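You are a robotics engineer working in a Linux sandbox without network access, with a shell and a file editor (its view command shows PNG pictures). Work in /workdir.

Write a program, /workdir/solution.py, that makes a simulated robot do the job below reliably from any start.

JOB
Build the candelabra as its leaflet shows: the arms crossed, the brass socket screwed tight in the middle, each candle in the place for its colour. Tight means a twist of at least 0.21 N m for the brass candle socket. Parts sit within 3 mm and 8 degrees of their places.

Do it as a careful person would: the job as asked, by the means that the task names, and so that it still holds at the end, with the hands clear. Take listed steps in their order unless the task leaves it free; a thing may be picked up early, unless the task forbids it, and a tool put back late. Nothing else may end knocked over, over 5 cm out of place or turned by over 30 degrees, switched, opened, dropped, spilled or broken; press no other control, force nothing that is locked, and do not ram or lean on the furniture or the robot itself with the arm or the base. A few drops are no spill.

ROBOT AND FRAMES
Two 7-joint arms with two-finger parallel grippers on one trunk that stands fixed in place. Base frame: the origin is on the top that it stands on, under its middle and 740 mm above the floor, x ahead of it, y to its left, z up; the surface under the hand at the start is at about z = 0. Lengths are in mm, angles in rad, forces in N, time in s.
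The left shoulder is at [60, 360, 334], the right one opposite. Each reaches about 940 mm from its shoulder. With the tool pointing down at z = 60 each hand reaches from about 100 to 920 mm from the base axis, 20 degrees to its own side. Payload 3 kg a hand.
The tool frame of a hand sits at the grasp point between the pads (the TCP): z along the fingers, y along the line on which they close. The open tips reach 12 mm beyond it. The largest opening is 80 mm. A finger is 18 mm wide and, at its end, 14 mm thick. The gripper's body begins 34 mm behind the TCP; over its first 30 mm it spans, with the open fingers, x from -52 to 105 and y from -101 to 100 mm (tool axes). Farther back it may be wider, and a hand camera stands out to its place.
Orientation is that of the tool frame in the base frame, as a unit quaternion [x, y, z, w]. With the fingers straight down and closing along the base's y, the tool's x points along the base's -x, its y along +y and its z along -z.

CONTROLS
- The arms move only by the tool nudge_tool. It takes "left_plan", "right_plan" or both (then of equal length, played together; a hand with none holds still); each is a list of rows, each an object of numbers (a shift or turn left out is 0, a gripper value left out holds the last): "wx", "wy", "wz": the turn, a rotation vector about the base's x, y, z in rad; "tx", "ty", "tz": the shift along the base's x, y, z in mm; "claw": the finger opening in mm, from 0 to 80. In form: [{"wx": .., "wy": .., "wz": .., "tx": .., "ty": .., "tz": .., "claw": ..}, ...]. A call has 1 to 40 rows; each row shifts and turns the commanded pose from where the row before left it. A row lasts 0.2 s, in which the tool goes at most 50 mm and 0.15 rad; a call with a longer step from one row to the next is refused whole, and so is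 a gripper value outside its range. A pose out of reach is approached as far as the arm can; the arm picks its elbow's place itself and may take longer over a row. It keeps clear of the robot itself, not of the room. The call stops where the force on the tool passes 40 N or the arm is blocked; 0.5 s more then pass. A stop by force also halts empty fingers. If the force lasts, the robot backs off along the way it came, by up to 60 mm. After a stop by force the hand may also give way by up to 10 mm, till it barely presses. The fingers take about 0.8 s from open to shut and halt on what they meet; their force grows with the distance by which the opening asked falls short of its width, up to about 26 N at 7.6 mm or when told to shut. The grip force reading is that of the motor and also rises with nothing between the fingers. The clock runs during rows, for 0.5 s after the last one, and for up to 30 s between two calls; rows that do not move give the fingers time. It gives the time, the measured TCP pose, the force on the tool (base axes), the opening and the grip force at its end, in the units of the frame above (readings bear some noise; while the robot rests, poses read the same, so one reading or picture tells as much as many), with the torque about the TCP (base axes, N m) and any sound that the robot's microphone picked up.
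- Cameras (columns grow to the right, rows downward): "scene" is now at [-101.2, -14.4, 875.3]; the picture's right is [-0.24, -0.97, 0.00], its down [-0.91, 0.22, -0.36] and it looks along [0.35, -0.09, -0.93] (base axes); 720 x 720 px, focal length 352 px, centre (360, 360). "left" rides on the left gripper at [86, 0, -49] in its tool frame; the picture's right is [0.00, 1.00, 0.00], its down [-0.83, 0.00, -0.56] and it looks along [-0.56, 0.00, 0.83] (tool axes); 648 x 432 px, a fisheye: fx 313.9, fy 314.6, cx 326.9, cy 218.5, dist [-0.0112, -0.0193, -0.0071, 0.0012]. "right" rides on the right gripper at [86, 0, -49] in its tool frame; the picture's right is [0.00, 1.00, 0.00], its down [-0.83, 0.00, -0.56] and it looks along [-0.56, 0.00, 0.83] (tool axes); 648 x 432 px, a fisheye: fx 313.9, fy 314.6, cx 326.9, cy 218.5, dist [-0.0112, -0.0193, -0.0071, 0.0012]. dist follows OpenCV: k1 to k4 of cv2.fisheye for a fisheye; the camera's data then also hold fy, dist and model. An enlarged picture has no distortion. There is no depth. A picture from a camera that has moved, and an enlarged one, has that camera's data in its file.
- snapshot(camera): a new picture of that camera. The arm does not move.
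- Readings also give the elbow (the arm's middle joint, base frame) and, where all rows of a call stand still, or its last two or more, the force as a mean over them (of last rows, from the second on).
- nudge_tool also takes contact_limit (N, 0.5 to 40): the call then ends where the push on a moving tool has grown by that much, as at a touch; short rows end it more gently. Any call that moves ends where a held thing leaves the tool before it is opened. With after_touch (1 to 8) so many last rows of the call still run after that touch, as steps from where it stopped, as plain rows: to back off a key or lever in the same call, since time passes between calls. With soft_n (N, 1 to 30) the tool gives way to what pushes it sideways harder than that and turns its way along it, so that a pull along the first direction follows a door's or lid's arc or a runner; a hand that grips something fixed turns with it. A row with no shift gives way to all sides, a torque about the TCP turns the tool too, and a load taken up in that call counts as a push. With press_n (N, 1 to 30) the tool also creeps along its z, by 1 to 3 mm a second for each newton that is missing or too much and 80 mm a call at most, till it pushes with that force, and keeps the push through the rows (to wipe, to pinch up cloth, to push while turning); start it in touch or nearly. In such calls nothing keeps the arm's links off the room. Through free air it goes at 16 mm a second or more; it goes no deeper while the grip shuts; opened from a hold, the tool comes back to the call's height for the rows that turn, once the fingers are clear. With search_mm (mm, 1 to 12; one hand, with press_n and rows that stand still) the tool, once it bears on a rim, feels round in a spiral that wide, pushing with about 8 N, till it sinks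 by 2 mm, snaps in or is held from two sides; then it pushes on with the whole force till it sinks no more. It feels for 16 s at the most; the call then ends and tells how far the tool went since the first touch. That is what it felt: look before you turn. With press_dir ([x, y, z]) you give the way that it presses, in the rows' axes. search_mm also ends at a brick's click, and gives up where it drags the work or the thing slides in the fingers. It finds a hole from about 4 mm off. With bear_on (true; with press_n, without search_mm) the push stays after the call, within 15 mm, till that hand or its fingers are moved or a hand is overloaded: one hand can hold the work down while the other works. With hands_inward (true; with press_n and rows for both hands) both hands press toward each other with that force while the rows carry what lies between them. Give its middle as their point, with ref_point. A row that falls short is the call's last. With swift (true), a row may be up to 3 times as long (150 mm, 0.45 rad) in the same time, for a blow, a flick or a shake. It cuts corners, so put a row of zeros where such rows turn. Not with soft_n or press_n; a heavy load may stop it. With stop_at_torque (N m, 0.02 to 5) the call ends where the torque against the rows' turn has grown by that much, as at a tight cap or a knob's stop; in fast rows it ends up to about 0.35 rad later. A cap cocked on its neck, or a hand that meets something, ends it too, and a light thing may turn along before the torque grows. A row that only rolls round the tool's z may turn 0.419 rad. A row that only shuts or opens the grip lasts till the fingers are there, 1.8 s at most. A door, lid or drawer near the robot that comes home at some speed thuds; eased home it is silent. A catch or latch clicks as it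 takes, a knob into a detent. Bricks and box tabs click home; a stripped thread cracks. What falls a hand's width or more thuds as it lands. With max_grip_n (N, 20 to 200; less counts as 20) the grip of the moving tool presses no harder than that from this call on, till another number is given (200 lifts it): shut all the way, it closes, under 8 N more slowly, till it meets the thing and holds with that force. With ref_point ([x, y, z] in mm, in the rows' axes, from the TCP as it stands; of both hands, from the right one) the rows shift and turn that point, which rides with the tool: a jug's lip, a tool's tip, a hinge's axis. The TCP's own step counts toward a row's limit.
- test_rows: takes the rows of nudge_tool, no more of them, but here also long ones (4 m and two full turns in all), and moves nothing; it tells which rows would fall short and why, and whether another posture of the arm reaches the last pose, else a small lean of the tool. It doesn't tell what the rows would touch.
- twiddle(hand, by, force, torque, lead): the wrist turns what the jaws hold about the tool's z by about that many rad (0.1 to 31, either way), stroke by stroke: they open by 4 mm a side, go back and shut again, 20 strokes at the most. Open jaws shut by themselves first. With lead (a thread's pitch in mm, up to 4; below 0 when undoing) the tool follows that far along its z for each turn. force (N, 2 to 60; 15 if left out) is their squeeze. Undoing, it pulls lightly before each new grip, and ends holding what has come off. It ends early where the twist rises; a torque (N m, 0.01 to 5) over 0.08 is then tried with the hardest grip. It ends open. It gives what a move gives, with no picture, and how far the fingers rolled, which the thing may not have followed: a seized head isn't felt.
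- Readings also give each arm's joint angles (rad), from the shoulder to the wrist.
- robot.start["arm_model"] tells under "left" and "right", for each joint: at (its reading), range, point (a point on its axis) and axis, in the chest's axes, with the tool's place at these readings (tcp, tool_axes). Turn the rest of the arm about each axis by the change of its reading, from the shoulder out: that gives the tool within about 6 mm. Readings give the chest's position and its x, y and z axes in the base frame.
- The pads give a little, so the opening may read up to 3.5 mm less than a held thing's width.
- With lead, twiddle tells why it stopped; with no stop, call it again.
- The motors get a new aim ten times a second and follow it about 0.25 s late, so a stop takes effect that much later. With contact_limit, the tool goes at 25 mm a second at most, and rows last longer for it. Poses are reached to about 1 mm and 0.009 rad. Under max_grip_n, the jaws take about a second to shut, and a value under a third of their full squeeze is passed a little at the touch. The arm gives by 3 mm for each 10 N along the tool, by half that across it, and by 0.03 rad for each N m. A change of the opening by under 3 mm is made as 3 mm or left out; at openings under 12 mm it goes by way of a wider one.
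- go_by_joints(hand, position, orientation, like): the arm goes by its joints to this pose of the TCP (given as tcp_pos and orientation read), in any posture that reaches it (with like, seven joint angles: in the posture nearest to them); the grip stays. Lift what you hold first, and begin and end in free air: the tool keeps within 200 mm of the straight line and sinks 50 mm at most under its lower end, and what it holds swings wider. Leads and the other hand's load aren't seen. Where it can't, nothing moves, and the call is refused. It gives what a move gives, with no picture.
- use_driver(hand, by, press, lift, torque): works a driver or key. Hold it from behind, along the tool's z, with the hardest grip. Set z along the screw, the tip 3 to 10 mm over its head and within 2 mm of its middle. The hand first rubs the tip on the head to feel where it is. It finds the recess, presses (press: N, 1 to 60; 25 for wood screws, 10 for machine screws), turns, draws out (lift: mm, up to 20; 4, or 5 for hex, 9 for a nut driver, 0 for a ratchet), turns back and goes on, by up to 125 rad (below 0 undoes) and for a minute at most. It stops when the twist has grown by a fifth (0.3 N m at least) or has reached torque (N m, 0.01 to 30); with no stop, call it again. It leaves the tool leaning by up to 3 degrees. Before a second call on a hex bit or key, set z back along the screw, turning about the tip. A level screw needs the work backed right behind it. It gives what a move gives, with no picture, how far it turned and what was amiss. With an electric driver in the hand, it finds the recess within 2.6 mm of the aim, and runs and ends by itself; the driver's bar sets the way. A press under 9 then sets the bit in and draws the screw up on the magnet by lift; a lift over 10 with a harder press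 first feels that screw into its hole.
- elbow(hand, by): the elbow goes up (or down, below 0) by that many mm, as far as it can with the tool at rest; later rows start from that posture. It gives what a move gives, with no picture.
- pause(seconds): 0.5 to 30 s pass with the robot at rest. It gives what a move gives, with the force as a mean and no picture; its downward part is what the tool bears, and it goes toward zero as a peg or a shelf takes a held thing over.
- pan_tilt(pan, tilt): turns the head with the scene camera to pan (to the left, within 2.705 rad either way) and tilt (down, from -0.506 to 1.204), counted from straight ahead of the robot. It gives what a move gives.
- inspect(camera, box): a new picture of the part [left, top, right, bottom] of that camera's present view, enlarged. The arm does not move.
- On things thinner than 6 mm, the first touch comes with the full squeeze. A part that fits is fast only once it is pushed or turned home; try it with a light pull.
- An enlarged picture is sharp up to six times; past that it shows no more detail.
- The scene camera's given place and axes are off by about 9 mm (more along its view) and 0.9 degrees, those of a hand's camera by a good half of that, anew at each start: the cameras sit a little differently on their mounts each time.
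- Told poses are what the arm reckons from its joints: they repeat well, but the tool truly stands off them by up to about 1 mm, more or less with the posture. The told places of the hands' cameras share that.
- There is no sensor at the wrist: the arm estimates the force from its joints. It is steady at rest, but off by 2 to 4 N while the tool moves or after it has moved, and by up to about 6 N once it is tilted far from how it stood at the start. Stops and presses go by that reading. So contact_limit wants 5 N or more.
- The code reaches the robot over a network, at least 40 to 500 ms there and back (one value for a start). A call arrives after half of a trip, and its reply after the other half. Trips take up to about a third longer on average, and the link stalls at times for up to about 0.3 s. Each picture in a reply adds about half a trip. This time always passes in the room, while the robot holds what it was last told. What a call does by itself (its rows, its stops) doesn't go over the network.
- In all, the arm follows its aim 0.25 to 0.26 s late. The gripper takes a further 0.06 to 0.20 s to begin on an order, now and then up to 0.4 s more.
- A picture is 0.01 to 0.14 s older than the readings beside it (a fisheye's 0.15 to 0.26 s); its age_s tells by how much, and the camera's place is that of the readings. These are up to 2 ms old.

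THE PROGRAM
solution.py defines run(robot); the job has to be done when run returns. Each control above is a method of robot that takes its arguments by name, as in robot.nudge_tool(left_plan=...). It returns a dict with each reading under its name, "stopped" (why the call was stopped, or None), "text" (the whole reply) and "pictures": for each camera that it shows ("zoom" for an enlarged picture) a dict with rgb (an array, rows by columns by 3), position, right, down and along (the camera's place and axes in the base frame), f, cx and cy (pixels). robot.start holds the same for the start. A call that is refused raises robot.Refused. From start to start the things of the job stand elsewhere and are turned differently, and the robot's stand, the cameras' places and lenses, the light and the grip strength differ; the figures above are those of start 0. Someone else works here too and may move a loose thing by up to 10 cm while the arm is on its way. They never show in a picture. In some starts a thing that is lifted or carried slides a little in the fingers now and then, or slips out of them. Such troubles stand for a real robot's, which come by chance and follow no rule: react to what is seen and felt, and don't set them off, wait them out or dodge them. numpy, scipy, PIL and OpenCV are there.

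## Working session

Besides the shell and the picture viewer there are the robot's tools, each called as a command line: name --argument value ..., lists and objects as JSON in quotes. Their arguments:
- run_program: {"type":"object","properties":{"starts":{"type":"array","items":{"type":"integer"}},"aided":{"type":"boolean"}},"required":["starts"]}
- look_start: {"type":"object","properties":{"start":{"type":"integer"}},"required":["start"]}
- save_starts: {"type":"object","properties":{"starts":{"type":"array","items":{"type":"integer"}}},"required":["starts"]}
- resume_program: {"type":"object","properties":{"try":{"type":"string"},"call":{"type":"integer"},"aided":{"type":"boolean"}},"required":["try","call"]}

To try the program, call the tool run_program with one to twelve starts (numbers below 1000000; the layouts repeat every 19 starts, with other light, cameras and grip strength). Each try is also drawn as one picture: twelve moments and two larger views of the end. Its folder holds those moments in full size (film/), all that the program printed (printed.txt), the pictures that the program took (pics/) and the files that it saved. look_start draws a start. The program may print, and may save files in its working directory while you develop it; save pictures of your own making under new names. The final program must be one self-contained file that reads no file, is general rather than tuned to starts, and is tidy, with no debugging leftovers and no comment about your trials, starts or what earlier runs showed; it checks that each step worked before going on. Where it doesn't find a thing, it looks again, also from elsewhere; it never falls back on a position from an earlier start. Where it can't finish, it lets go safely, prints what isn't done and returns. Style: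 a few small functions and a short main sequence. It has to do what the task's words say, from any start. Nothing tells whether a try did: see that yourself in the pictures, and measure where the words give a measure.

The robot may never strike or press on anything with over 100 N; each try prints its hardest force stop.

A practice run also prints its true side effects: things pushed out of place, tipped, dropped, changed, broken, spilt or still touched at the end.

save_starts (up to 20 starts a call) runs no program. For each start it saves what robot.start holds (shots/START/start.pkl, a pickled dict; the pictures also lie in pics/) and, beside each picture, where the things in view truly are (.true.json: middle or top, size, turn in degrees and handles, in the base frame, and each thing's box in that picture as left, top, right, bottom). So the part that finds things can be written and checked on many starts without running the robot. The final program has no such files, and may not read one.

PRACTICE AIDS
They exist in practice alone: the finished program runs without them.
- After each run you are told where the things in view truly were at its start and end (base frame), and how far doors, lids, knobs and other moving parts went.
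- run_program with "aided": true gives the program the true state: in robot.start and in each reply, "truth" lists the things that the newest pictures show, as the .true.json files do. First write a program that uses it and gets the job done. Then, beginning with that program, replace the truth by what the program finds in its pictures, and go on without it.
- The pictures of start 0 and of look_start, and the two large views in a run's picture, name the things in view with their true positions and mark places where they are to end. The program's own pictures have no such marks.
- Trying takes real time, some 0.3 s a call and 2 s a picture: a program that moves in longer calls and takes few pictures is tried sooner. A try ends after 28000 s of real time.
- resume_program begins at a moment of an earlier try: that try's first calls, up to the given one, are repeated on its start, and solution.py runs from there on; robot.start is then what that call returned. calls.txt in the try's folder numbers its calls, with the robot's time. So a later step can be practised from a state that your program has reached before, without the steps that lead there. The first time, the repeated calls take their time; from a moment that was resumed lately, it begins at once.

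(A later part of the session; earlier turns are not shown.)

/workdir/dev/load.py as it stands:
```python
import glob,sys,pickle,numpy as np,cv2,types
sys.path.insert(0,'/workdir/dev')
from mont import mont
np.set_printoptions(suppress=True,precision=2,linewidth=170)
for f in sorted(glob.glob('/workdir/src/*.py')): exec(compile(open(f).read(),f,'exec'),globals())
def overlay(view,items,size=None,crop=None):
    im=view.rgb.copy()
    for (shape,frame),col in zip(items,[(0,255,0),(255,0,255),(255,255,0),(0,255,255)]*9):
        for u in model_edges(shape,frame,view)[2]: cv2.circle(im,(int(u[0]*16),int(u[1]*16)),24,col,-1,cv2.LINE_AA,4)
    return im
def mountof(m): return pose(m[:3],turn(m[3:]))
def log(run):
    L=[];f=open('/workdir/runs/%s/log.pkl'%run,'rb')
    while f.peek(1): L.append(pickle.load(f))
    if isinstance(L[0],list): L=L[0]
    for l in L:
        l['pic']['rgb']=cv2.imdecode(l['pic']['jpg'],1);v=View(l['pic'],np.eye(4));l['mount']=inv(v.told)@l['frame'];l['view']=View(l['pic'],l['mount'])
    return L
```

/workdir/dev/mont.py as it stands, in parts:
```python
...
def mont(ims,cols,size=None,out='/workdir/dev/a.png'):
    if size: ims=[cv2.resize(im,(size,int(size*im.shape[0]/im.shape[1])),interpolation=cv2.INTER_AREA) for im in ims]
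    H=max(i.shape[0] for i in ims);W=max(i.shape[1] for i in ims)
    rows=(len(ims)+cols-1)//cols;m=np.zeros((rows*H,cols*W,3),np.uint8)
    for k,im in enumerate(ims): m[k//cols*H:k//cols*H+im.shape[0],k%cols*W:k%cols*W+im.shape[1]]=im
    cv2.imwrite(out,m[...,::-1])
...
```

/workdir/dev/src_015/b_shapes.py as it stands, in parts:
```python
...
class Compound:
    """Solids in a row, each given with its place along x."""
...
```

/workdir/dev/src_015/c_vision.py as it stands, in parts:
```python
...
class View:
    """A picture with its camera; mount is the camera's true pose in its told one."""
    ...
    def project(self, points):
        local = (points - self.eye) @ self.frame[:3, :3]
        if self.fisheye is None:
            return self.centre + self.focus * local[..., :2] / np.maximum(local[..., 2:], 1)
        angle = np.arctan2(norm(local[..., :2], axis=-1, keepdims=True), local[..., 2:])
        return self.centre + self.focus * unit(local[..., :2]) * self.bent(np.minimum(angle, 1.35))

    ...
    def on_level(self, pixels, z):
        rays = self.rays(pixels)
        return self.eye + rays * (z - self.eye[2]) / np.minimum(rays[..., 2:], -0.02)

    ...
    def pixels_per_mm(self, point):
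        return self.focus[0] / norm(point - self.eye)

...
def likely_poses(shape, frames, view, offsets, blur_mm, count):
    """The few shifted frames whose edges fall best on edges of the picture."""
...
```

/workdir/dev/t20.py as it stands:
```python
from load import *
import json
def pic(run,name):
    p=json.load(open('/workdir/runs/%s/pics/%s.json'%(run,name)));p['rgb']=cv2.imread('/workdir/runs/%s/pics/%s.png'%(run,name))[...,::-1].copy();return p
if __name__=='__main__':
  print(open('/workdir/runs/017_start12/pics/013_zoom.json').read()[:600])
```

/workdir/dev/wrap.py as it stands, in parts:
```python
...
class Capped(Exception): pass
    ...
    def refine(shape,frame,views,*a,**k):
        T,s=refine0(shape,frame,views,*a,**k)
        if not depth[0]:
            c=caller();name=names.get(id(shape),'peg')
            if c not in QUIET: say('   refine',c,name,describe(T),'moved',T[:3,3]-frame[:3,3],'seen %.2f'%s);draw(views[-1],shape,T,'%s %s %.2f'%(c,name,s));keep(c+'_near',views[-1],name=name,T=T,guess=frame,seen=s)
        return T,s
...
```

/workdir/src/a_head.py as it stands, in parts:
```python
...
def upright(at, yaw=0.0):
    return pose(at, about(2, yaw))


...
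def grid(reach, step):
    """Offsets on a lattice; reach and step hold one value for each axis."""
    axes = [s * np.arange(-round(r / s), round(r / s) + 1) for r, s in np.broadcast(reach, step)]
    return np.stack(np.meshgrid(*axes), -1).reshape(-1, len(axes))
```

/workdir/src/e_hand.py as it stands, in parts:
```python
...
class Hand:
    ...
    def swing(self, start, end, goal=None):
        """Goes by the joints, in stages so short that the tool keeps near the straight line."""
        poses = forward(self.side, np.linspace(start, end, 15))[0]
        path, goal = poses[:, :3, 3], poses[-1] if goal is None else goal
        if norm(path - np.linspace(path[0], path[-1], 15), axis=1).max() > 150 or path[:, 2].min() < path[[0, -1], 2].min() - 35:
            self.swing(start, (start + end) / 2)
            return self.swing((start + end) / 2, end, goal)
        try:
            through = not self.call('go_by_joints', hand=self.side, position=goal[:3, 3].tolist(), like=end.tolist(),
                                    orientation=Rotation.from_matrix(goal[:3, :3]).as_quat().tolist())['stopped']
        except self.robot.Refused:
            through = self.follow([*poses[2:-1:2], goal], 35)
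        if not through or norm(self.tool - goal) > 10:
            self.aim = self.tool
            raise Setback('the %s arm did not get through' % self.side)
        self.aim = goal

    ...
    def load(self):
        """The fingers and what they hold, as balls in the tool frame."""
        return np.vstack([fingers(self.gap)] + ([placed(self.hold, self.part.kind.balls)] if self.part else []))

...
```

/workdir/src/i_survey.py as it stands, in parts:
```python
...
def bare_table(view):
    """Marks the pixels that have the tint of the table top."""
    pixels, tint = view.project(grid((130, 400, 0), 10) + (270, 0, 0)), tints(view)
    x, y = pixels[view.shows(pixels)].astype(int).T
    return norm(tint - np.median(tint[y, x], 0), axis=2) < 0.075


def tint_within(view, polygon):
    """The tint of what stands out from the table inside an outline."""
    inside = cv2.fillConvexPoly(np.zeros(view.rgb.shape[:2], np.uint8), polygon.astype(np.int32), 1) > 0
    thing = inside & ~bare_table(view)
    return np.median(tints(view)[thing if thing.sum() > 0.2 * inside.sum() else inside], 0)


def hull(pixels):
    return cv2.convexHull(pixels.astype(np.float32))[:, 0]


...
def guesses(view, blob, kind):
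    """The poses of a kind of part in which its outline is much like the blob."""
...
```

```bash
cd /workdir/dev; cat >> t20.py <<'E'
class H:
    def __init__(s,z): s.z=z
    def look(s,*a): return s.z
def pairs(run):
    names=sorted(os.path.basename(f)[:-4] for f in glob.glob('/workdir/runs/%s/pics/*.png'%run))
    ov=None
    for n in names[3:]:
        if n.endswith('zoom'): yield ov,n
        else: ov=n
import os
E
cat > t21.py <<'E'
from t20 import *
for run,true in (('017_start12',(230,-44)),('017_start14',(373,-104))):
  for ov,z in list(pairs(run))[:14]:
    p=pic(run,ov);p.setdefault('model','fisheye');o=View(p,np.eye(4));v=View(pic(run,z),np.eye(4))
    c=v.on_level(np.array(v.rgb.shape[1::-1])/2,15)
    if norm(c[:2]-true)>50: continue
    mask=(~bare_table(o)).astype(np.uint8);n,lab=cv2.connectedComponents(cv2.morphologyEx(mask,cv2.MORPH_CLOSE,np.ones((3,3))))
    x,y=o.project(np.r_[true,10]).astype(int);blob=hull(np.argwhere(lab==lab[y,x])[:,::-1])
    points=o.on_level(blob,15);size=cdist(points,points).max();reach=10+.06*size
    fr=guesses(o,blob,FOOT);out=[]
    if fr:
      for shape,slack in((FOOT.shape,(3,3,4,0,0,.1)),(BASE,(3,3,4,0,0,0)),(BASE,(9,9,9,.015,.015,0)),(Compound((BASE,0),(THREAD,0)),(9,9,9,.015,.015,0))):
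        f,s=fit(shape,fr,v,grid((reach,reach,0),reach/11),slack,blur_mm=reach/15);out.append('%s %.2f'%(f[:3,3].round(),s))
    print(run,z,round(size),fr and fr[0][:3,3].round(),round(norm(tint_within(o,blob)-SILVER),3),*out)
E
python t21.py
```

```text
017_start12 013_zoom 102 [243. -52.   0.] 0.016 [236. -38.  -2.] 0.25 [235. -35.  -6.] 0.23 [235. -34.  -7.] 0.29 [235. -34.  -7.] 0.28
017_start12 024_zoom 105 [219. -52.   0.] 0.016 [225. -36.  -0.] 0.18 [225. -35.  -2.] 0.20 [225. -36.  -0.] 0.22 [225. -36.  -1.] 0.24
017_start12 034_zoom 102 [241. -23.   0.] 0.002 [231. -40.  -2.] 0.17 [228. -40.   0.] 0.12 [228. -39.   1.] 0.15 [232. -39.   1.] 0.19
017_start12 047_zoom 103 [215. -17.  -0.] 0.003 [221. -29.  -1.] 0.12 [231. -34.  -0.] 0.08 [231. -34.   1.] 0.08 [225. -26.   1.] 0.12
017_start12 057_zoom 103 [246. -48.   0.] 0.015 [243. -45.  -4.] 0.21 [245. -48.  -1.] 0.18 [243. -44.  -7.] 0.30 [243. -44.  -5.] 0.32
017_start12 069_zoom 104 [228. -40.   0.] 0.016 [237. -38.  -3.] 0.20 [236. -37.  -2.] 0.16 [236. -37.  -0.] 0.24 [235. -38.   1.] 0.25
017_start12 089_zoom 102 [237. -25.   0.] 0.004 [231. -37.   1.] 0.18 [230. -41.  -5.] 0.48 [230. -41.  -5.] 0.50 [230. -41.  -5.] 0.38
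017_start12 108_zoom 123 [219. -45.   0.] 0.018 [218. -44.  -0.] 0.14 [217. -46.   1.] 0.14 [217. -45.  -1.] 0.18 [218. -44.  -2.] 0.18
017_start12 128_zoom 102 [223. -40.   0.] 0.003 [228. -44.   1.] 0.26 [229. -47.  -4.] 0.39 [229. -47.  -5.] 0.45 [229. -47.  -4.] 0.51
017_start12 132_zoom 101 [241. -23.   0.] 0.002 [234. -33.  -3.] 0.16 [228. -41.  -0.] 0.14 [228. -40.   1.] 0.15 [231. -40.  -0.] 0.17
017_start14 013_zoom 111 [ 374. -102.    0.] 0.004 [375. -96.   1.] 0.18 [ 377. -100.    2.] 0.13 [ 373. -101.    8.] 0.25 [ 373. -101.    6.] 0.20
017_start14 055_zoom 111 [ 372. -102.   -0.] 0.004 [ 374. -101.    7.] 0.28 [ 372. -102.    7.] 0.14 [ 372. -101.    8.] 0.19 [ 372. -102.    9.] 0.27
017_start14 066_zoom 111 [ 352. -108.    0.] 0.004 [ 369. -105.   -1.] 0.16 [ 368. -111.   -1.] 0.07 [ 366. -104.    4.] 0.07 [ 371. -104.   -2.] 0.17
017_start14 086_zoom 102 [352. -76.   0.] 0.012 [362. -93.  -3.] 0.30 [362. -94.  -2.] 0.23 [362. -93.  -1.] 0.24 [363. -97.  -6.] 0.40
017_start14 094_zoom 110 [ 374. -113.    0.] 0.004 [371. -97.  -1.] 0.14 [374. -98.   3.] 0.11 [ 375. -100.    8.] 0.17 [371. -98.   0.] 0.16
017_start14 105_zoom 111 [ 372. -107.    0.] 0.005 [ 381. -101.    5.] 0.23 [ 377. -105.   14.] 0.24 [ 376. -103.   12.] 0.28 [ 377. -103.   11.] 0.24
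017_start14 115_zoom 102 [372. -85.   0.] 0.009 [380. -98.  -1.] 0.31 [380. -97.  -0.] 0.27 [379. -95.   3.] 0.28 [380. -97.  -1.] 0.37
```

```bash
cd /workdir/dev; cat > t22.py <<'E'
from t20 import *
ims=[]
for run,z,at in (('017_start12','013_zoom',(235,-34,-7)),('017_start12','034_zoom',(232,-39,1)),('017_start12','089_zoom',(230,-41,-5)),('017_start14','013_zoom',(373,-101,6))):
    v=View(pic(run,z),np.eye(4));shape=Compound((BASE,0),(THREAD,0))
    f,s=fit(shape,[upright(at)],v,grid((8,8,0),1),(9,9,9,.015,.015,0),blur_mm=1);print(f[:3,3],s,v.rgb.shape,v.pixels_per_mm(f[:3,3]))
    ims.append(overlay(v,[(shape,f)]))
mont(ims,2,640)
E
python t22.py
```

```text
[235.06 -32.05 -10.87] 0.44978583897916424 (648, 648, 3) 2.6621052149258833
[228.15 -46.21  -2.3 ] 0.5925969918833458 (648, 648, 3) 2.1305543839179863
[230.15 -40.8   -4.77] 0.37625884152885414 (648, 648, 3) 3.0532655419769617
[ 372.36 -103.74   15.32] 0.3368107459448703 (648, 648, 3) 3.793126056042309
```

View /workdir/dev/a.png

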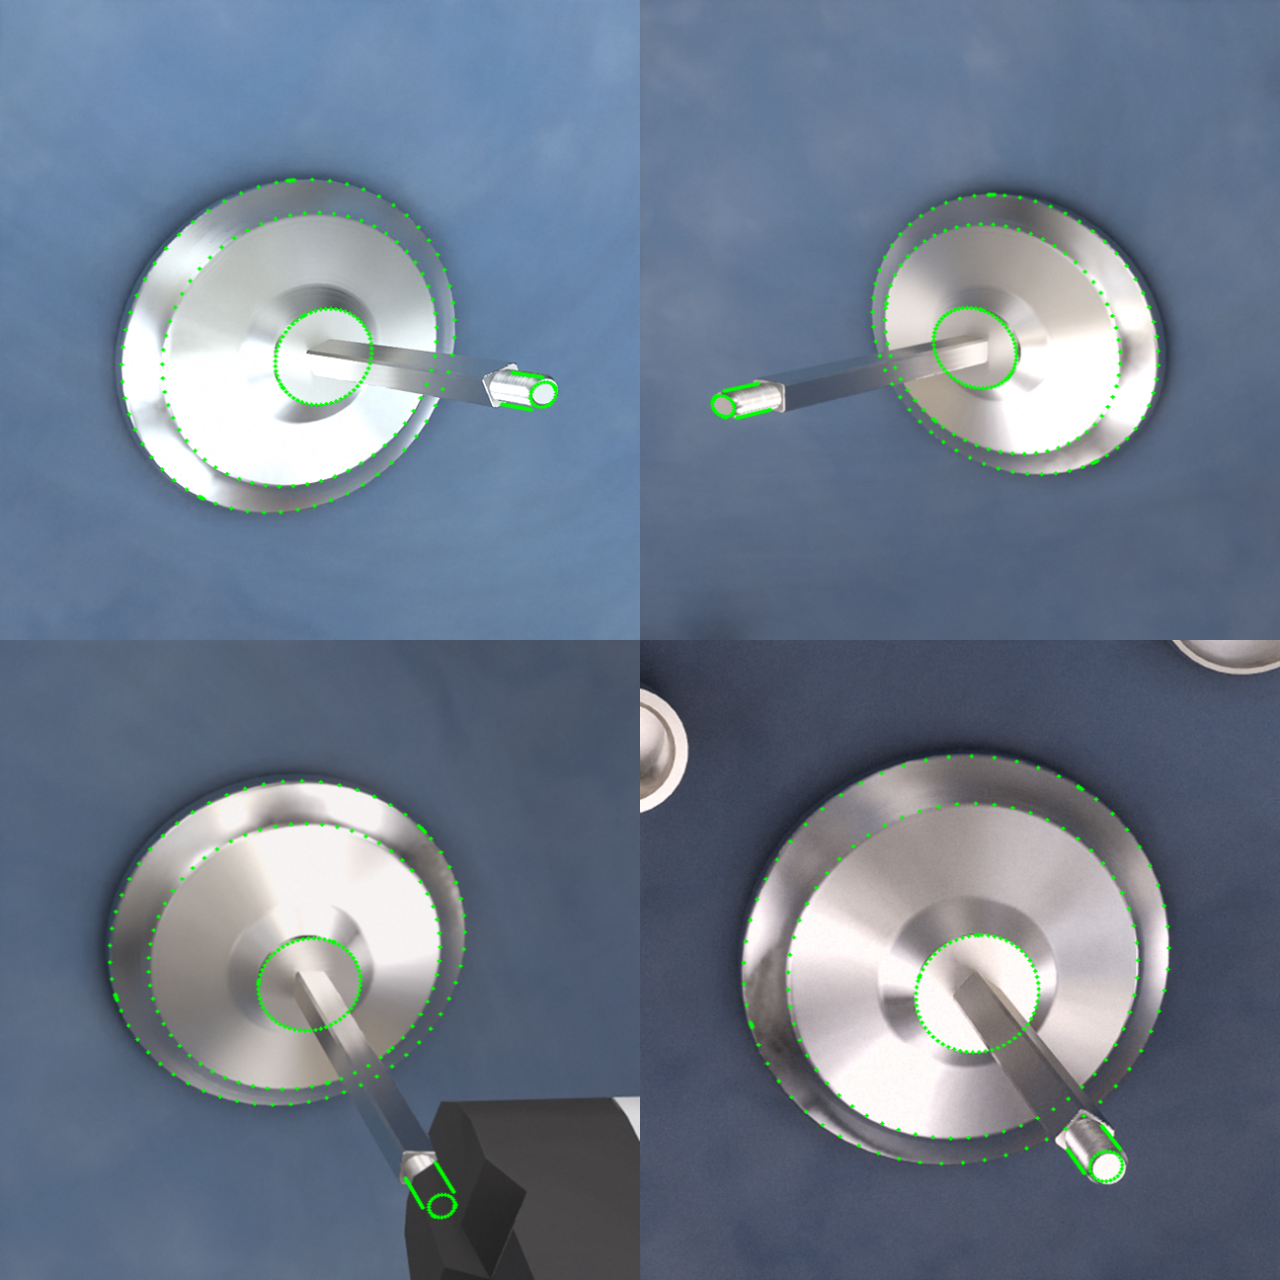

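```bash
cd /workdir/dev; cat > t21.py <<'E'
from t20 import *
import time
R=[]
for run in ('017_start12','017_start14','017_start10','017_start3','017_start7','017_start8'):
  k=int(run.split('start')[1]);t=json.load(open(glob.glob('/workdir/shots/%d/pics/*scene.true.json'%k)[0]));t=t if isinstance(t,list) else t.get('things',t)
  true=np.array([x for x in t if 'foot' in x['name']][0]['centre'][:2])
  for ov,z in list(pairs(run))[:14 if k in(12,14) else 2]:
    p=pic(run,ov);p.setdefault('model','fisheye');o=View(p,np.eye(4));v=View(pic(run,z),np.eye(4))
    c=v.on_level(np.array(v.rgb.shape[1::-1])/2,15)
    if norm(c[:2]-true)>50 or int(z[:3])-int(ov[:3])>3: continue
    mask=(~bare_table(o)).astype(np.uint8);n,lab=cv2.connectedComponents(cv2.morphologyEx(mask,cv2.MORPH_CLOSE,np.ones((3,3))))
    x,y=o.project(np.r_[true,10]).astype(int);blob=hull(np.argwhere(lab==lab[y,x])[:,::-1])
    points=o.on_level(blob,15);size=cdist(points,points).max();reach=10+.06*size
    fr=guesses(o,blob,FOOT);out=[];row_=[]
    if fr:
      S=Compound((BASE,0),(THREAD,0))
      for shape,slack,W,rc in((FOOT.shape,(3,3,4,0,0,.1),(),reach),(FOOT.shape,(3,3,4,0,0,.1),(2.5,1.8,1.3),reach),(FOOT.shape,(3,3,4,0,0,.1),(2.5,1.8,1.3),35),(FOOT.shape,(9,9,9,.015,.015,.1),(2.5,1.8,1.3),35),(BASE,(9,9,9,.015,.015,0),(2.5,1.8,1.3),35),(S,(9,9,9,.015,.015,0),(2.5,1.8,1.3),35)):
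        f,s=max((refine(shape,f,[v],slack,windows=W+(.9,.7,.5,.4,.4)) for f in likely_poses(shape,fr,v,grid((rc,rc,0),1.5),1,3)),key=lambda r:r[1]);out.append('%s %.2f'%((f[:3,3]-(*true,0)).round().astype(int),s));row_.append(s)
      R.append(row_)
    print(k,z[:3],*out)
print(np.mean(R,0),np.min(R,0))
E
python t21.py
```

```text
12 013 [ 6  6 -1] 0.24 [  5  12 -11] 0.42 [  5  12 -11] 0.42 [  5  12 -11] 0.53 [  5  12 -11] 0.51 [  5  12 -11] 0.55
12 024 [-5  8  0] 0.20 [ -3  13 -10] 0.33 [ -3  13 -10] 0.33 [ -3  13 -10] 0.48 [ -3  13 -10] 0.44 [ -3  13 -10] 0.48
12 034 [ 4 12 -2] 0.16 [1 4 3] 0.25 [-2 -2 -2] 0.43 [-2 -2 -2] 0.59 [-2 -3 -4] 0.60 [-2 -2 -2] 0.60
12 047 [-6 17  0] 0.13 [-6 17  0] 0.13 [-2  0 -6] 0.38 [-2  1 -5] 0.53 [-2  0 -6] 0.51 [-2  1 -5] 0.56
12 057 [13 -1 -3] 0.21 [ 13   0 -12] 0.46 [ 13   0 -12] 0.46 [ 13   0 -12] 0.51 [ 13   0 -12] 0.52 [ 13   0 -12] 0.53
12 069 [ 6  6 -3] 0.32 [10  8 -9] 0.42 [10  8 -9] 0.42 [ 10   8 -10] 0.52 [ 10   8 -10] 0.49 [ 10   8 -10] 0.55
12 089 [ 0  3 -5] 0.34 [ 0  3 -5] 0.35 [ 0  3 -5] 0.35 [ 0  3 -4] 0.37 [ 0  3 -5] 0.49 [ 0  3 -5] 0.38
12 108 [-13  -1  -1] 0.14 [-14   4 -10] 0.30 [-14   4 -10] 0.30 [-14   4 -11] 0.50 [-14   4 -11] 0.49 [-14   4 -11] 0.51
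12 128 [-1 -1 -1] 0.24 [-1 -3 -5] 0.31 [-1 -3 -5] 0.31 [-1 -3 -4] 0.50 [-1 -3 -5] 0.45 [-1 -3 -4] 0.52
12 132 [ 1  3 -2] 0.17 [ 4 11 -3] 0.17 [-2 -2 -2] 0.42 [-2 -2 -2] 0.59 [-2 -4 -4] 0.60 [-2 -3 -2] 0.60
14 013 [2 8 1] 0.17 [-1 -1 17] 0.40 [-1 -1 17] 0.40 [-1 -1 18] 0.51 [-1 -1 18] 0.46 [-1 -1 18] 0.50
14 055 [1 3 7] 0.28 [-2  1 17] 0.37 [-2  1 17] 0.37 [-2  1 18] 0.54 [-2  1 18] 0.48 [-2  1 18] 0.51
14 066 [-4 -1 -1] 0.17 [-4 -1 -1] 0.16 [ 2 -2 14] 0.37 [-1 -2 17] 0.49 [ 0 -2 17] 0.47 [ 0 -2 17] 0.49
14 086 [-11  11  -3] 0.29 [ -7  -1 -15] 0.54 [ -7  -1 -15] 0.55 [ -7  -1 -16] 0.61 [ -6  -2 -16] 0.54 [ -7  -1 -16] 0.60
14 094 [-2  7 -1] 0.13 [ 1 -1 18] 0.39 [ 1 -1 18] 0.40 [ 1 -1 19] 0.53 [ 1 -1 18] 0.49 [ 1 -1 19] 0.51
14 105 [8 3 5] 0.23 [ 2 -2 18] 0.46 [ 2 -2 18] 0.46 [ 2 -2 19] 0.57 [ 2 -2 19] 0.55 [ 2 -2 19] 0.58
14 115 [ 7  5 -3] 0.34 [  9  -2 -14] 0.56 [  9  -2 -14] 0.56 [  9  -2 -14] 0.62 [  9  -2 -14] 0.57 [  9  -2 -14] 0.62
10 013 [-6  6  3] 0.20 [-4  6  8] 0.50 [-4  6  8] 0.50 [-4  6  8] 0.53 [-4  6  7] 0.52 [-4  6  8] 0.55
10 019 [3 6 9] 0.59 [3 6 9] 0.60 [3 6 9] 0.60 [3 6 9] 0.62 [3 6 9] 0.59 [3 6 9] 0.65
3 013 [  9 -15  -3] 0.17 [  9 -18   5] 0.16 [ 5 -5  6] 0.49 [ 5 -6  8] 0.56 [ 5 -6  7] 0.57 [ 5 -6  8] 0.57
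3 023 [ 3 -7  0] 0.13 [ 3 -7  0] 0.13 [ 8 -1  8] 0.35 [ 8 -2  9] 0.51 [ 8 -2  9] 0.49 [ 8 -2  9] 0.53
7 013 [-1 -6 -2] 0.16 [-3 -8  6] 0.35 [-2  1 -3] 0.40 [-2  0 -2] 0.61 [-2  1 -3] 0.56 [-2  0 -2] 0.62
7 033 [ 3 -9 -1] 0.36 [ 3 -9 -2] 0.36 [ 3 -9 -2] 0.36 [ 3 -9 -2] 0.47 [ 3 -9 -2] 0.51 [ 3 -9 -2] 0.49
8 013 [-6  4  4] 0.41 [-6  4  4] 0.42 [-6  4  4] 0.43 [-6  4  5] 0.57 [-6  4  5] 0.57 [-6  4  5] 0.59
[0.24 0.36 0.42 0.54 0.52 0.55] [0.13 0.13 0.3  0.37 0.44 0.38]
```

```bash
cd /workdir; grep -h "REFUSED" runs/017_start*/log.txt | sed 's/.*REFUSED//' | sed 's/[-0-9.]\+/N/g' | sort | uniq -c; for k in 1 3 4 7 8 10 12 14; do echo "== $k: go $(grep -c '| go_by ' runs/017_start$k/log.txt) refused $(grep -c REFUSED runs/017_start$k/log.txt)"; grep -h "PRINT Setback" runs/017_start$k/log.txt | sed 's/.*Setback: //' | sort | uniq -c; done
```

```text
     19  it found no way there; nothing moved
== 1: go 262 refused 6
      1 the foot is not where it was
      1 the short arm slipped out of the fingers
      2 the silver socket slipped out of the fingers
      6 the silver socket would not go on
== 3: go 131 refused 2
      6 no way to move the long arm
      1 the brass socket is not where it was
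== 4: go 295 refused 1
      5 could not find: drip pan
      3 the brass socket is not in its place
      1 the drip pan slipped out of the fingers
      1 the short arm does not sit well in the fingers
== 7: go 135 refused 4
      1 the drip pan is not where it was
      4 the fingers met something beside the brass socket
      1 the left arm did not get through
== 8: go 102 refused 0
      6 no clear way for the left arm
== 10: go 21 refused 0
      6 too few sights of the foot
== 12: go 164 refused 2
      1 could not find: foot
      5 the fingers met something beside the brass socket
      1 the silver socket is not where it was
== 14: go 219 refused 4
      3 could not find: foot
      2 no clear way for the left arm
      3 the fingers met something beside the brass socket
      1 the left arm did not get through
```

```bash
cd /workdir; for k in 1 3 4 7 8 10 12 14; do grep -h -B1 -A1 "REFUSED" runs/017_start$k/log.txt | sed 's/ F \[.*gap/ gap/; s/  */ /g; s/position=//' | cut -c1-190 | grep -v "^--" | head -24; echo; done | head -120
```

```text
 216 257.4| go_by l [402.65, 519.86, 333.96] -> [402.4, 519.7, 334.2] gap 26.9 29.1 q [-0.5 -0.58 -0.36 2.84 -1.89 -0.28 0.36] 
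 217 257.4| go_by_joints left {'position': [360.87, 159.57, 223.0]} REFUSED it found no way there; nothing moved
 218 261.6| nudge l rows=17 by=[ -41.78 -360.29 -110.96 -0.46 0.77 0.21] -> [361.2, 159.2, 222.6] gap 26.9 28.7 
 241 287.6| nudge l rows=4 by=[ 0. 0. 45. 0. 0. 0.] -> [354.3, 332.1, 62.2] gap 32.3 29.3 
 242 287.6| go_by_joints left {'position': [361.68, 158.73, 227.0]} REFUSED it found no way there; nothing moved
 243 292.8| nudge l rows=23 by=[ 7.26 -173.42 164.22 -0.79 -0.11 2.53] -> [361.1, 159.0, 226.9] gap 32.3 29.3 
 267 320.2| go_by l [46.42, 709.82, 146.56] -> [45.1, 709.3, 146.7] gap 26.7 28.6 q [-0.29 0.23 -1.57 2.62 -2.23 -0.38 0.77] 
 268 320.2| go_by_joints left {'position': [444.21, 576.62, 172.14]} REFUSED it found no way there; nothing moved
 269 322.6| nudge l rows=14 by=[ 397.79 -133.2 25.59 0.14 -0.05 -0.58] -> [308.0, 702.1, 151.0] gap 0.0 19.8 STOPPED stopped in row 9 (left hand): the held thing left the tool; the commanded
 318 379.0| go_by r [403.29, 72.6, 357.48] -> [403.9, 71.7, 358.1] gap 37.8 0.0 q [ 0.75 0. 0.15 2. -0. 1.15 0. ] 
 319 379.0| go_by_joints right {'position': [277.16, 296.85, 64.0]} REFUSED it found no way there; nothing moved
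 320 382.4| nudge r rows=14 by=[-126.12 224.25 -293.48 0.01 -0. 0.93] -> [278.5, 297.0, 65.0] gap 37.8 0.2 
 326 389.3| nudge r rows=4 by=[ 0. 0. 45. 0. 0. 0.] -> [276.7, 296.4, 59.2] gap 22.7 28.5 
 327 389.3| go_by_joints right {'position': [276.59, 296.25, 108.91]} REFUSED it found no way there; nothing moved
 328 391.9| nudge r rows=7 by=[-0.07 0.67 49.81 -0. 0. 0. ] -> [276.3, 297.1, 108.7] gap 22.7 29.1 
 627 815.9| nudge r rows=4 by=[ 0. 0. 45. 0. 0. 0.] -> [145.7, -118.5, 73.8] gap 27.1 29.5 
 628 815.9| go_by_joints right {'position': [262.18, 164.23, 242.9]} REFUSED it found no way there; nothing moved
 629 822.1| nudge r rows=28 by=[117.15 282.48 168.75 0.97 0.52 -3.03] -> [263.4, 165.1, 244.0] gap 27.1 29.1 

 245 243.8| go_by l [483.1, 460.09, 218.16] -> [482.9, 460.4, 218.4] gap 28.8 21.7 q [ 0.74 0.03 -0.71 2.41 2.38 -0.38 -1.07] 
 246 243.8| go_by_joints left {'position': [512.5, 163.12, 142.1]} REFUSED it found no way there; nothing moved
 247 248.8| nudge l rows=21 by=[ 29.4 -296.97 -76.06 0.93 0.3 -2.26] -> [512.9, 163.4, 142.4] gap 28.4 21.0 
 257 260.8| go_by l [402.77, 81.57, 129.26] -> [403.2, 81.9, 129.3] gap 42.5 0.1 q [ 0.68 0.08 0.13 2.74 -2.44 0.82 -0.25] 
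 258 260.8| go_by_joints left {'position': [214.78, -297.63, 78.91]} REFUSED it found no way there; nothing moved
 259 264.8| nudge l rows=17 by=[-187.99 -379.2 -50.35 -0.35 1.25 0.77] -> [214.7, -297.6, 79.0] gap 42.5 0.0 

 248 334.0| nudge r rows=4 by=[ 0. 0. 45. 0. 0. 0.] -> [320.4, 297.5, 58.8] gap 26.9 31.2 
 249 334.0| go_by_joints right {'position': [321.45, 297.33, 109.08]} REFUSED it found no way there; nothing moved
 250 336.7| nudge r rows=7 by=[ 0.94 -0.11 50.16 0. 0. -0. ] -> [321.5, 297.0, 108.5] gap 26.9 31.5 

 154 226.0| nudge r rows=4 by=[ 0. 0. 45. 0. 0. 0.] -> [243.6, 329.5, 62.3] gap 26.9 34.0 
 155 226.0| go_by_joints right {'position': [243.24, 329.12, 172.34]} REFUSED it found no way there; nothing moved
 156 229.4| nudge r rows=7 by=[ 0.48 -0.56 110.37 -0. 0. 0. ] -> [243.2, 329.4, 171.6] gap 26.9 34.2 
 216 324.0| go_by l [403.29, -72.6, 357.48] -> [403.1, -72.3, 357.7] gap 61.9 0.2 q [ 0.76 -0. 0.14 2. 0. 1.15 0. ] 
 217 324.0| go_by_joints left {'position': [201.22, -336.25, 66.65]} REFUSED it found no way there; nothing moved
 218 328.7| nudge l rows=14 by=[-202.07 -263.65 -290.84 -0.52 0.17 -1.42] -> [201.7, -335.8, 66.6] gap 61.9 0.1 
 224 338.2| nudge l rows=4 by=[ 0. 0. 45. 0. 0. 0.] -> [202.2, -337.3, 61.6] gap 44.2 33.9 
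 225 338.2| go_by_joints left {'position': [202.63, -337.41, 111.24]} REFUSED it found no way there; nothing moved
 226 341.1| nudge l rows=7 by=[ 0.26 -0.76 49.14 -0. 0. 0. ] -> [202.9, -337.3, 111.0] gap 44.2 34.3 
 238 358.9| go_by l [539.63, 132.08, 194.56] -> [539.5, 132.1, 194.3] gap 46.2 0.0 q [-1.03 0.55 1.39 2.44 1.31 0.32 -2.23] 
 239 358.9| go_by_joints left {'position': [321.73, 382.06, 121.8]} REFUSED it found no way there; nothing moved
 240 362.9| nudge l rows=14 by=[-217.89 249.98 -72.75 0.11 0.48 1.01] -> [345.0, 376.2, 126.0] gap 46.2 0.0 left hand out of reach, approached as far as the arm can: row 14 (row 14: the arm 



 269 419.9| go_by l [270.36, 205.32, 112.32] -> [270.6, 205.2, 112.0] gap 29.5 31.9 q [ 2.46 0.73 -1.63 2.81 -2.3 -0.34 0.51] 
 270 419.9| go_by_joints left {'position': [424.13, -5.0, 122.15]} REFUSED it found no way there; nothing moved
 271 424.4| nudge l rows=14 by=[ 153.77 -210.32 9.83 -0.61 -0.31 0.76] -> [424.1, -4.7, 122.0] gap 29.5 31.9 
 283 442.9| go_by l [463.96, 71.69, 111.61] -> [463.7, 71.5, 111.5] gap 41.5 0.2 q [ 0.42 0.38 0.25 2.15 -0.3 0.99 -0.68] 
 284 442.9| go_by_joints left {'position': [204.18, -319.45, 78.91]} REFUSED it found no way there; nothing moved
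 285 448.4| nudge l rows=17 by=[-259.78 -391.14 -32.71 -0.58 0.3 -1.25] -> [204.3, -319.8, 79.0] gap 41.5 0.2 

 419 534.7| go_by l [498.84, 97.93, 168.18] -> [499.2, 98.2, 168.0] gap 44.1 0.0 q [ 0.18 0.13 0.41 2.45 -1.32 0.56 0.72] 
 420 534.7| go_by_joints left {'position': [36.54, 144.54, 65.65]} REFUSED it found no way there; nothing moved
 421 539.6| nudge l rows=21 by=[-462.3 46.62 -102.53 0.06 0.57 -1.43] -> [51.5, 129.7, 65.3] gap 44.1 0.1 left hand out of reach, approached as far as the arm can: row 21 (row 21: the arm wo
 591 770.5| go_by l [362.96, 481.0, 43.27] -> [362.6, 480.3, 43.6] gap 45.8 0.1 q [-1.79 0.54 1.05 2.76 -0.62 0.47 -1.26] 
 592 770.5| go_by_joints left {'position': [389.42, 365.04, 121.8]} REFUSED it found no way there; nothing moved
 593 772.7| nudge l rows=7 by=[ 26.47 -115.96 78.54 -0.21 -0.49 -0.62] -> [389.6, 365.1, 122.0] gap 45.8 0.1 
 722 941.3| go_by l [364.59, 480.68, 43.61] -> [364.8, 480.1, 43.6] gap 45.8 0.1 q [-1.78 0.55 1.05 2.75 -0.62 0.47 -1.26] 
 723 941.3| go_by_joints left {'position': [390.58, 364.45, 121.8]} REFUSED it found no way there; nothing moved
 724 943.4| nudge l rows=7 by=[ 25.99 -116.23 78.19 -0.21 -0.49 -0.62] -> [390.7, 364.5, 122.8] gap 45.8 0.2 
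 730 950.5| nudge l rows=4 by=[ 0. 0. 47.8 0. 0. 0. ] -> [391.4, 364.3, 71.6] gap 45.8 0.1 
 731 950.5| go_by_joints left {'position': [391.37, 364.3, 121.68]} REFUSED it found no way there; nothing moved
 732 953.4| nudge l rows=7 by=[-0.1 -0.1 49.88 0. -0. -0. ] -> [391.8, 364.1, 121.5] gap 45.8 0.1 
```

```bash
cd /workdir; grep -h "twidd" runs/*/log.txt | cut -c1-420 | head -12; grep -l "twidd" runs/*/log.txt; grep -l "search_mm" runs/*/log.txt; dev/w 017_start4 | grep -n "SCREW" 
```

```text
 504  659.1| twidd l by=12 force=15 torque=0.3 lead=1.25 -> [364.4, -227.8, 151.9] F [2.4, -0.4, 1.8] T [-0.11, 0.07, -0.1] gap 0.0 18.2 q [ 1.06  0.56  0.03  1.76 -0.02  0.83  0.42] STOPPED the jaws are shut, and hold nothing fingers rolled: 0.0 / strokes: 0 / stopped: the jaws are shut, and hold nothing
 507  662.3| twidd l by=12 force=15 torque=0.3 lead=1.25 -> [364.4, -227.8, 151.9] F [2.4, -0.5, 1.9] T [-0.08, 0.06, -0.11] gap 0.0 18.3 q [ 1.06  0.56  0.03  1.76 -0.02  0.83  0.42] STOPPED the jaws are shut, and hold nothing fingers rolled: 0.0 / strokes: 0 / stopped: the jaws are shut, and hold nothing
 510  665.5| twidd l by=12 force=15 torque=0.3 lead=1.25 -> [364.4, -227.8, 152.0] F [2.4, -0.5, 1.9] T [-0.1, 0.06, -0.11] gap 0.0 17.9 q [ 1.06  0.56  0.03  1.76 -0.02  0.83  0.42] STOPPED the jaws are shut, and hold nothing fingers rolled: 0.0 / strokes: 0 / stopped: the jaws are shut, and hold nothing
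 513  668.7| twidd l by=12 force=15 torque=0.3 lead=1.25 -> [364.4, -227.8, 152.0] F [2.4, -0.5, 1.9] T [-0.09, 0.06, -0.1] gap 0.0 18.0 q [ 1.06  0.56  0.03  1.76 -0.02  0.83  0.42] STOPPED the jaws are shut, and hold nothing fingers rolled: 0.0 / strokes: 0 / stopped: the jaws are shut, and hold nothing
 581 1020.6| twidd r by=31 force=15 torque=0.06 lead=1.25 -> [231.6, 9.4, 154.4] F [3.0, 0.2, 0.3] T [-0.15, 0.42, -0.1] gap 46.4 0.0 q [ 0.78 -0.09  0.36  2.71  0.07  0.49 -0.48]  fingers rolled: 12.409 / strokes: 8
 582 1075.6| twidd r by=31 force=15 torque=0.06 lead=1.25 -> [231.8, 9.0, 152.4] F [1.2, -0.2, -1.2] T [-0.03, 0.38, -0.07] gap 45.4 0.1 q [ 0.75 -0.08  0.4   2.71  0.08  0.49 -1.19] STOPPED the twist at the wrist rose to the torque asked for fingers rolled: 8.779 / strokes: 7 / stopped: the twist at the wrist rose to the torque asked for
runs/014_start0/log.txt
runs/015_start16/log.txt
254:353 SCREW 
334:416 SCREW 
376:465 SCREW 
407:504 SCREW 
```

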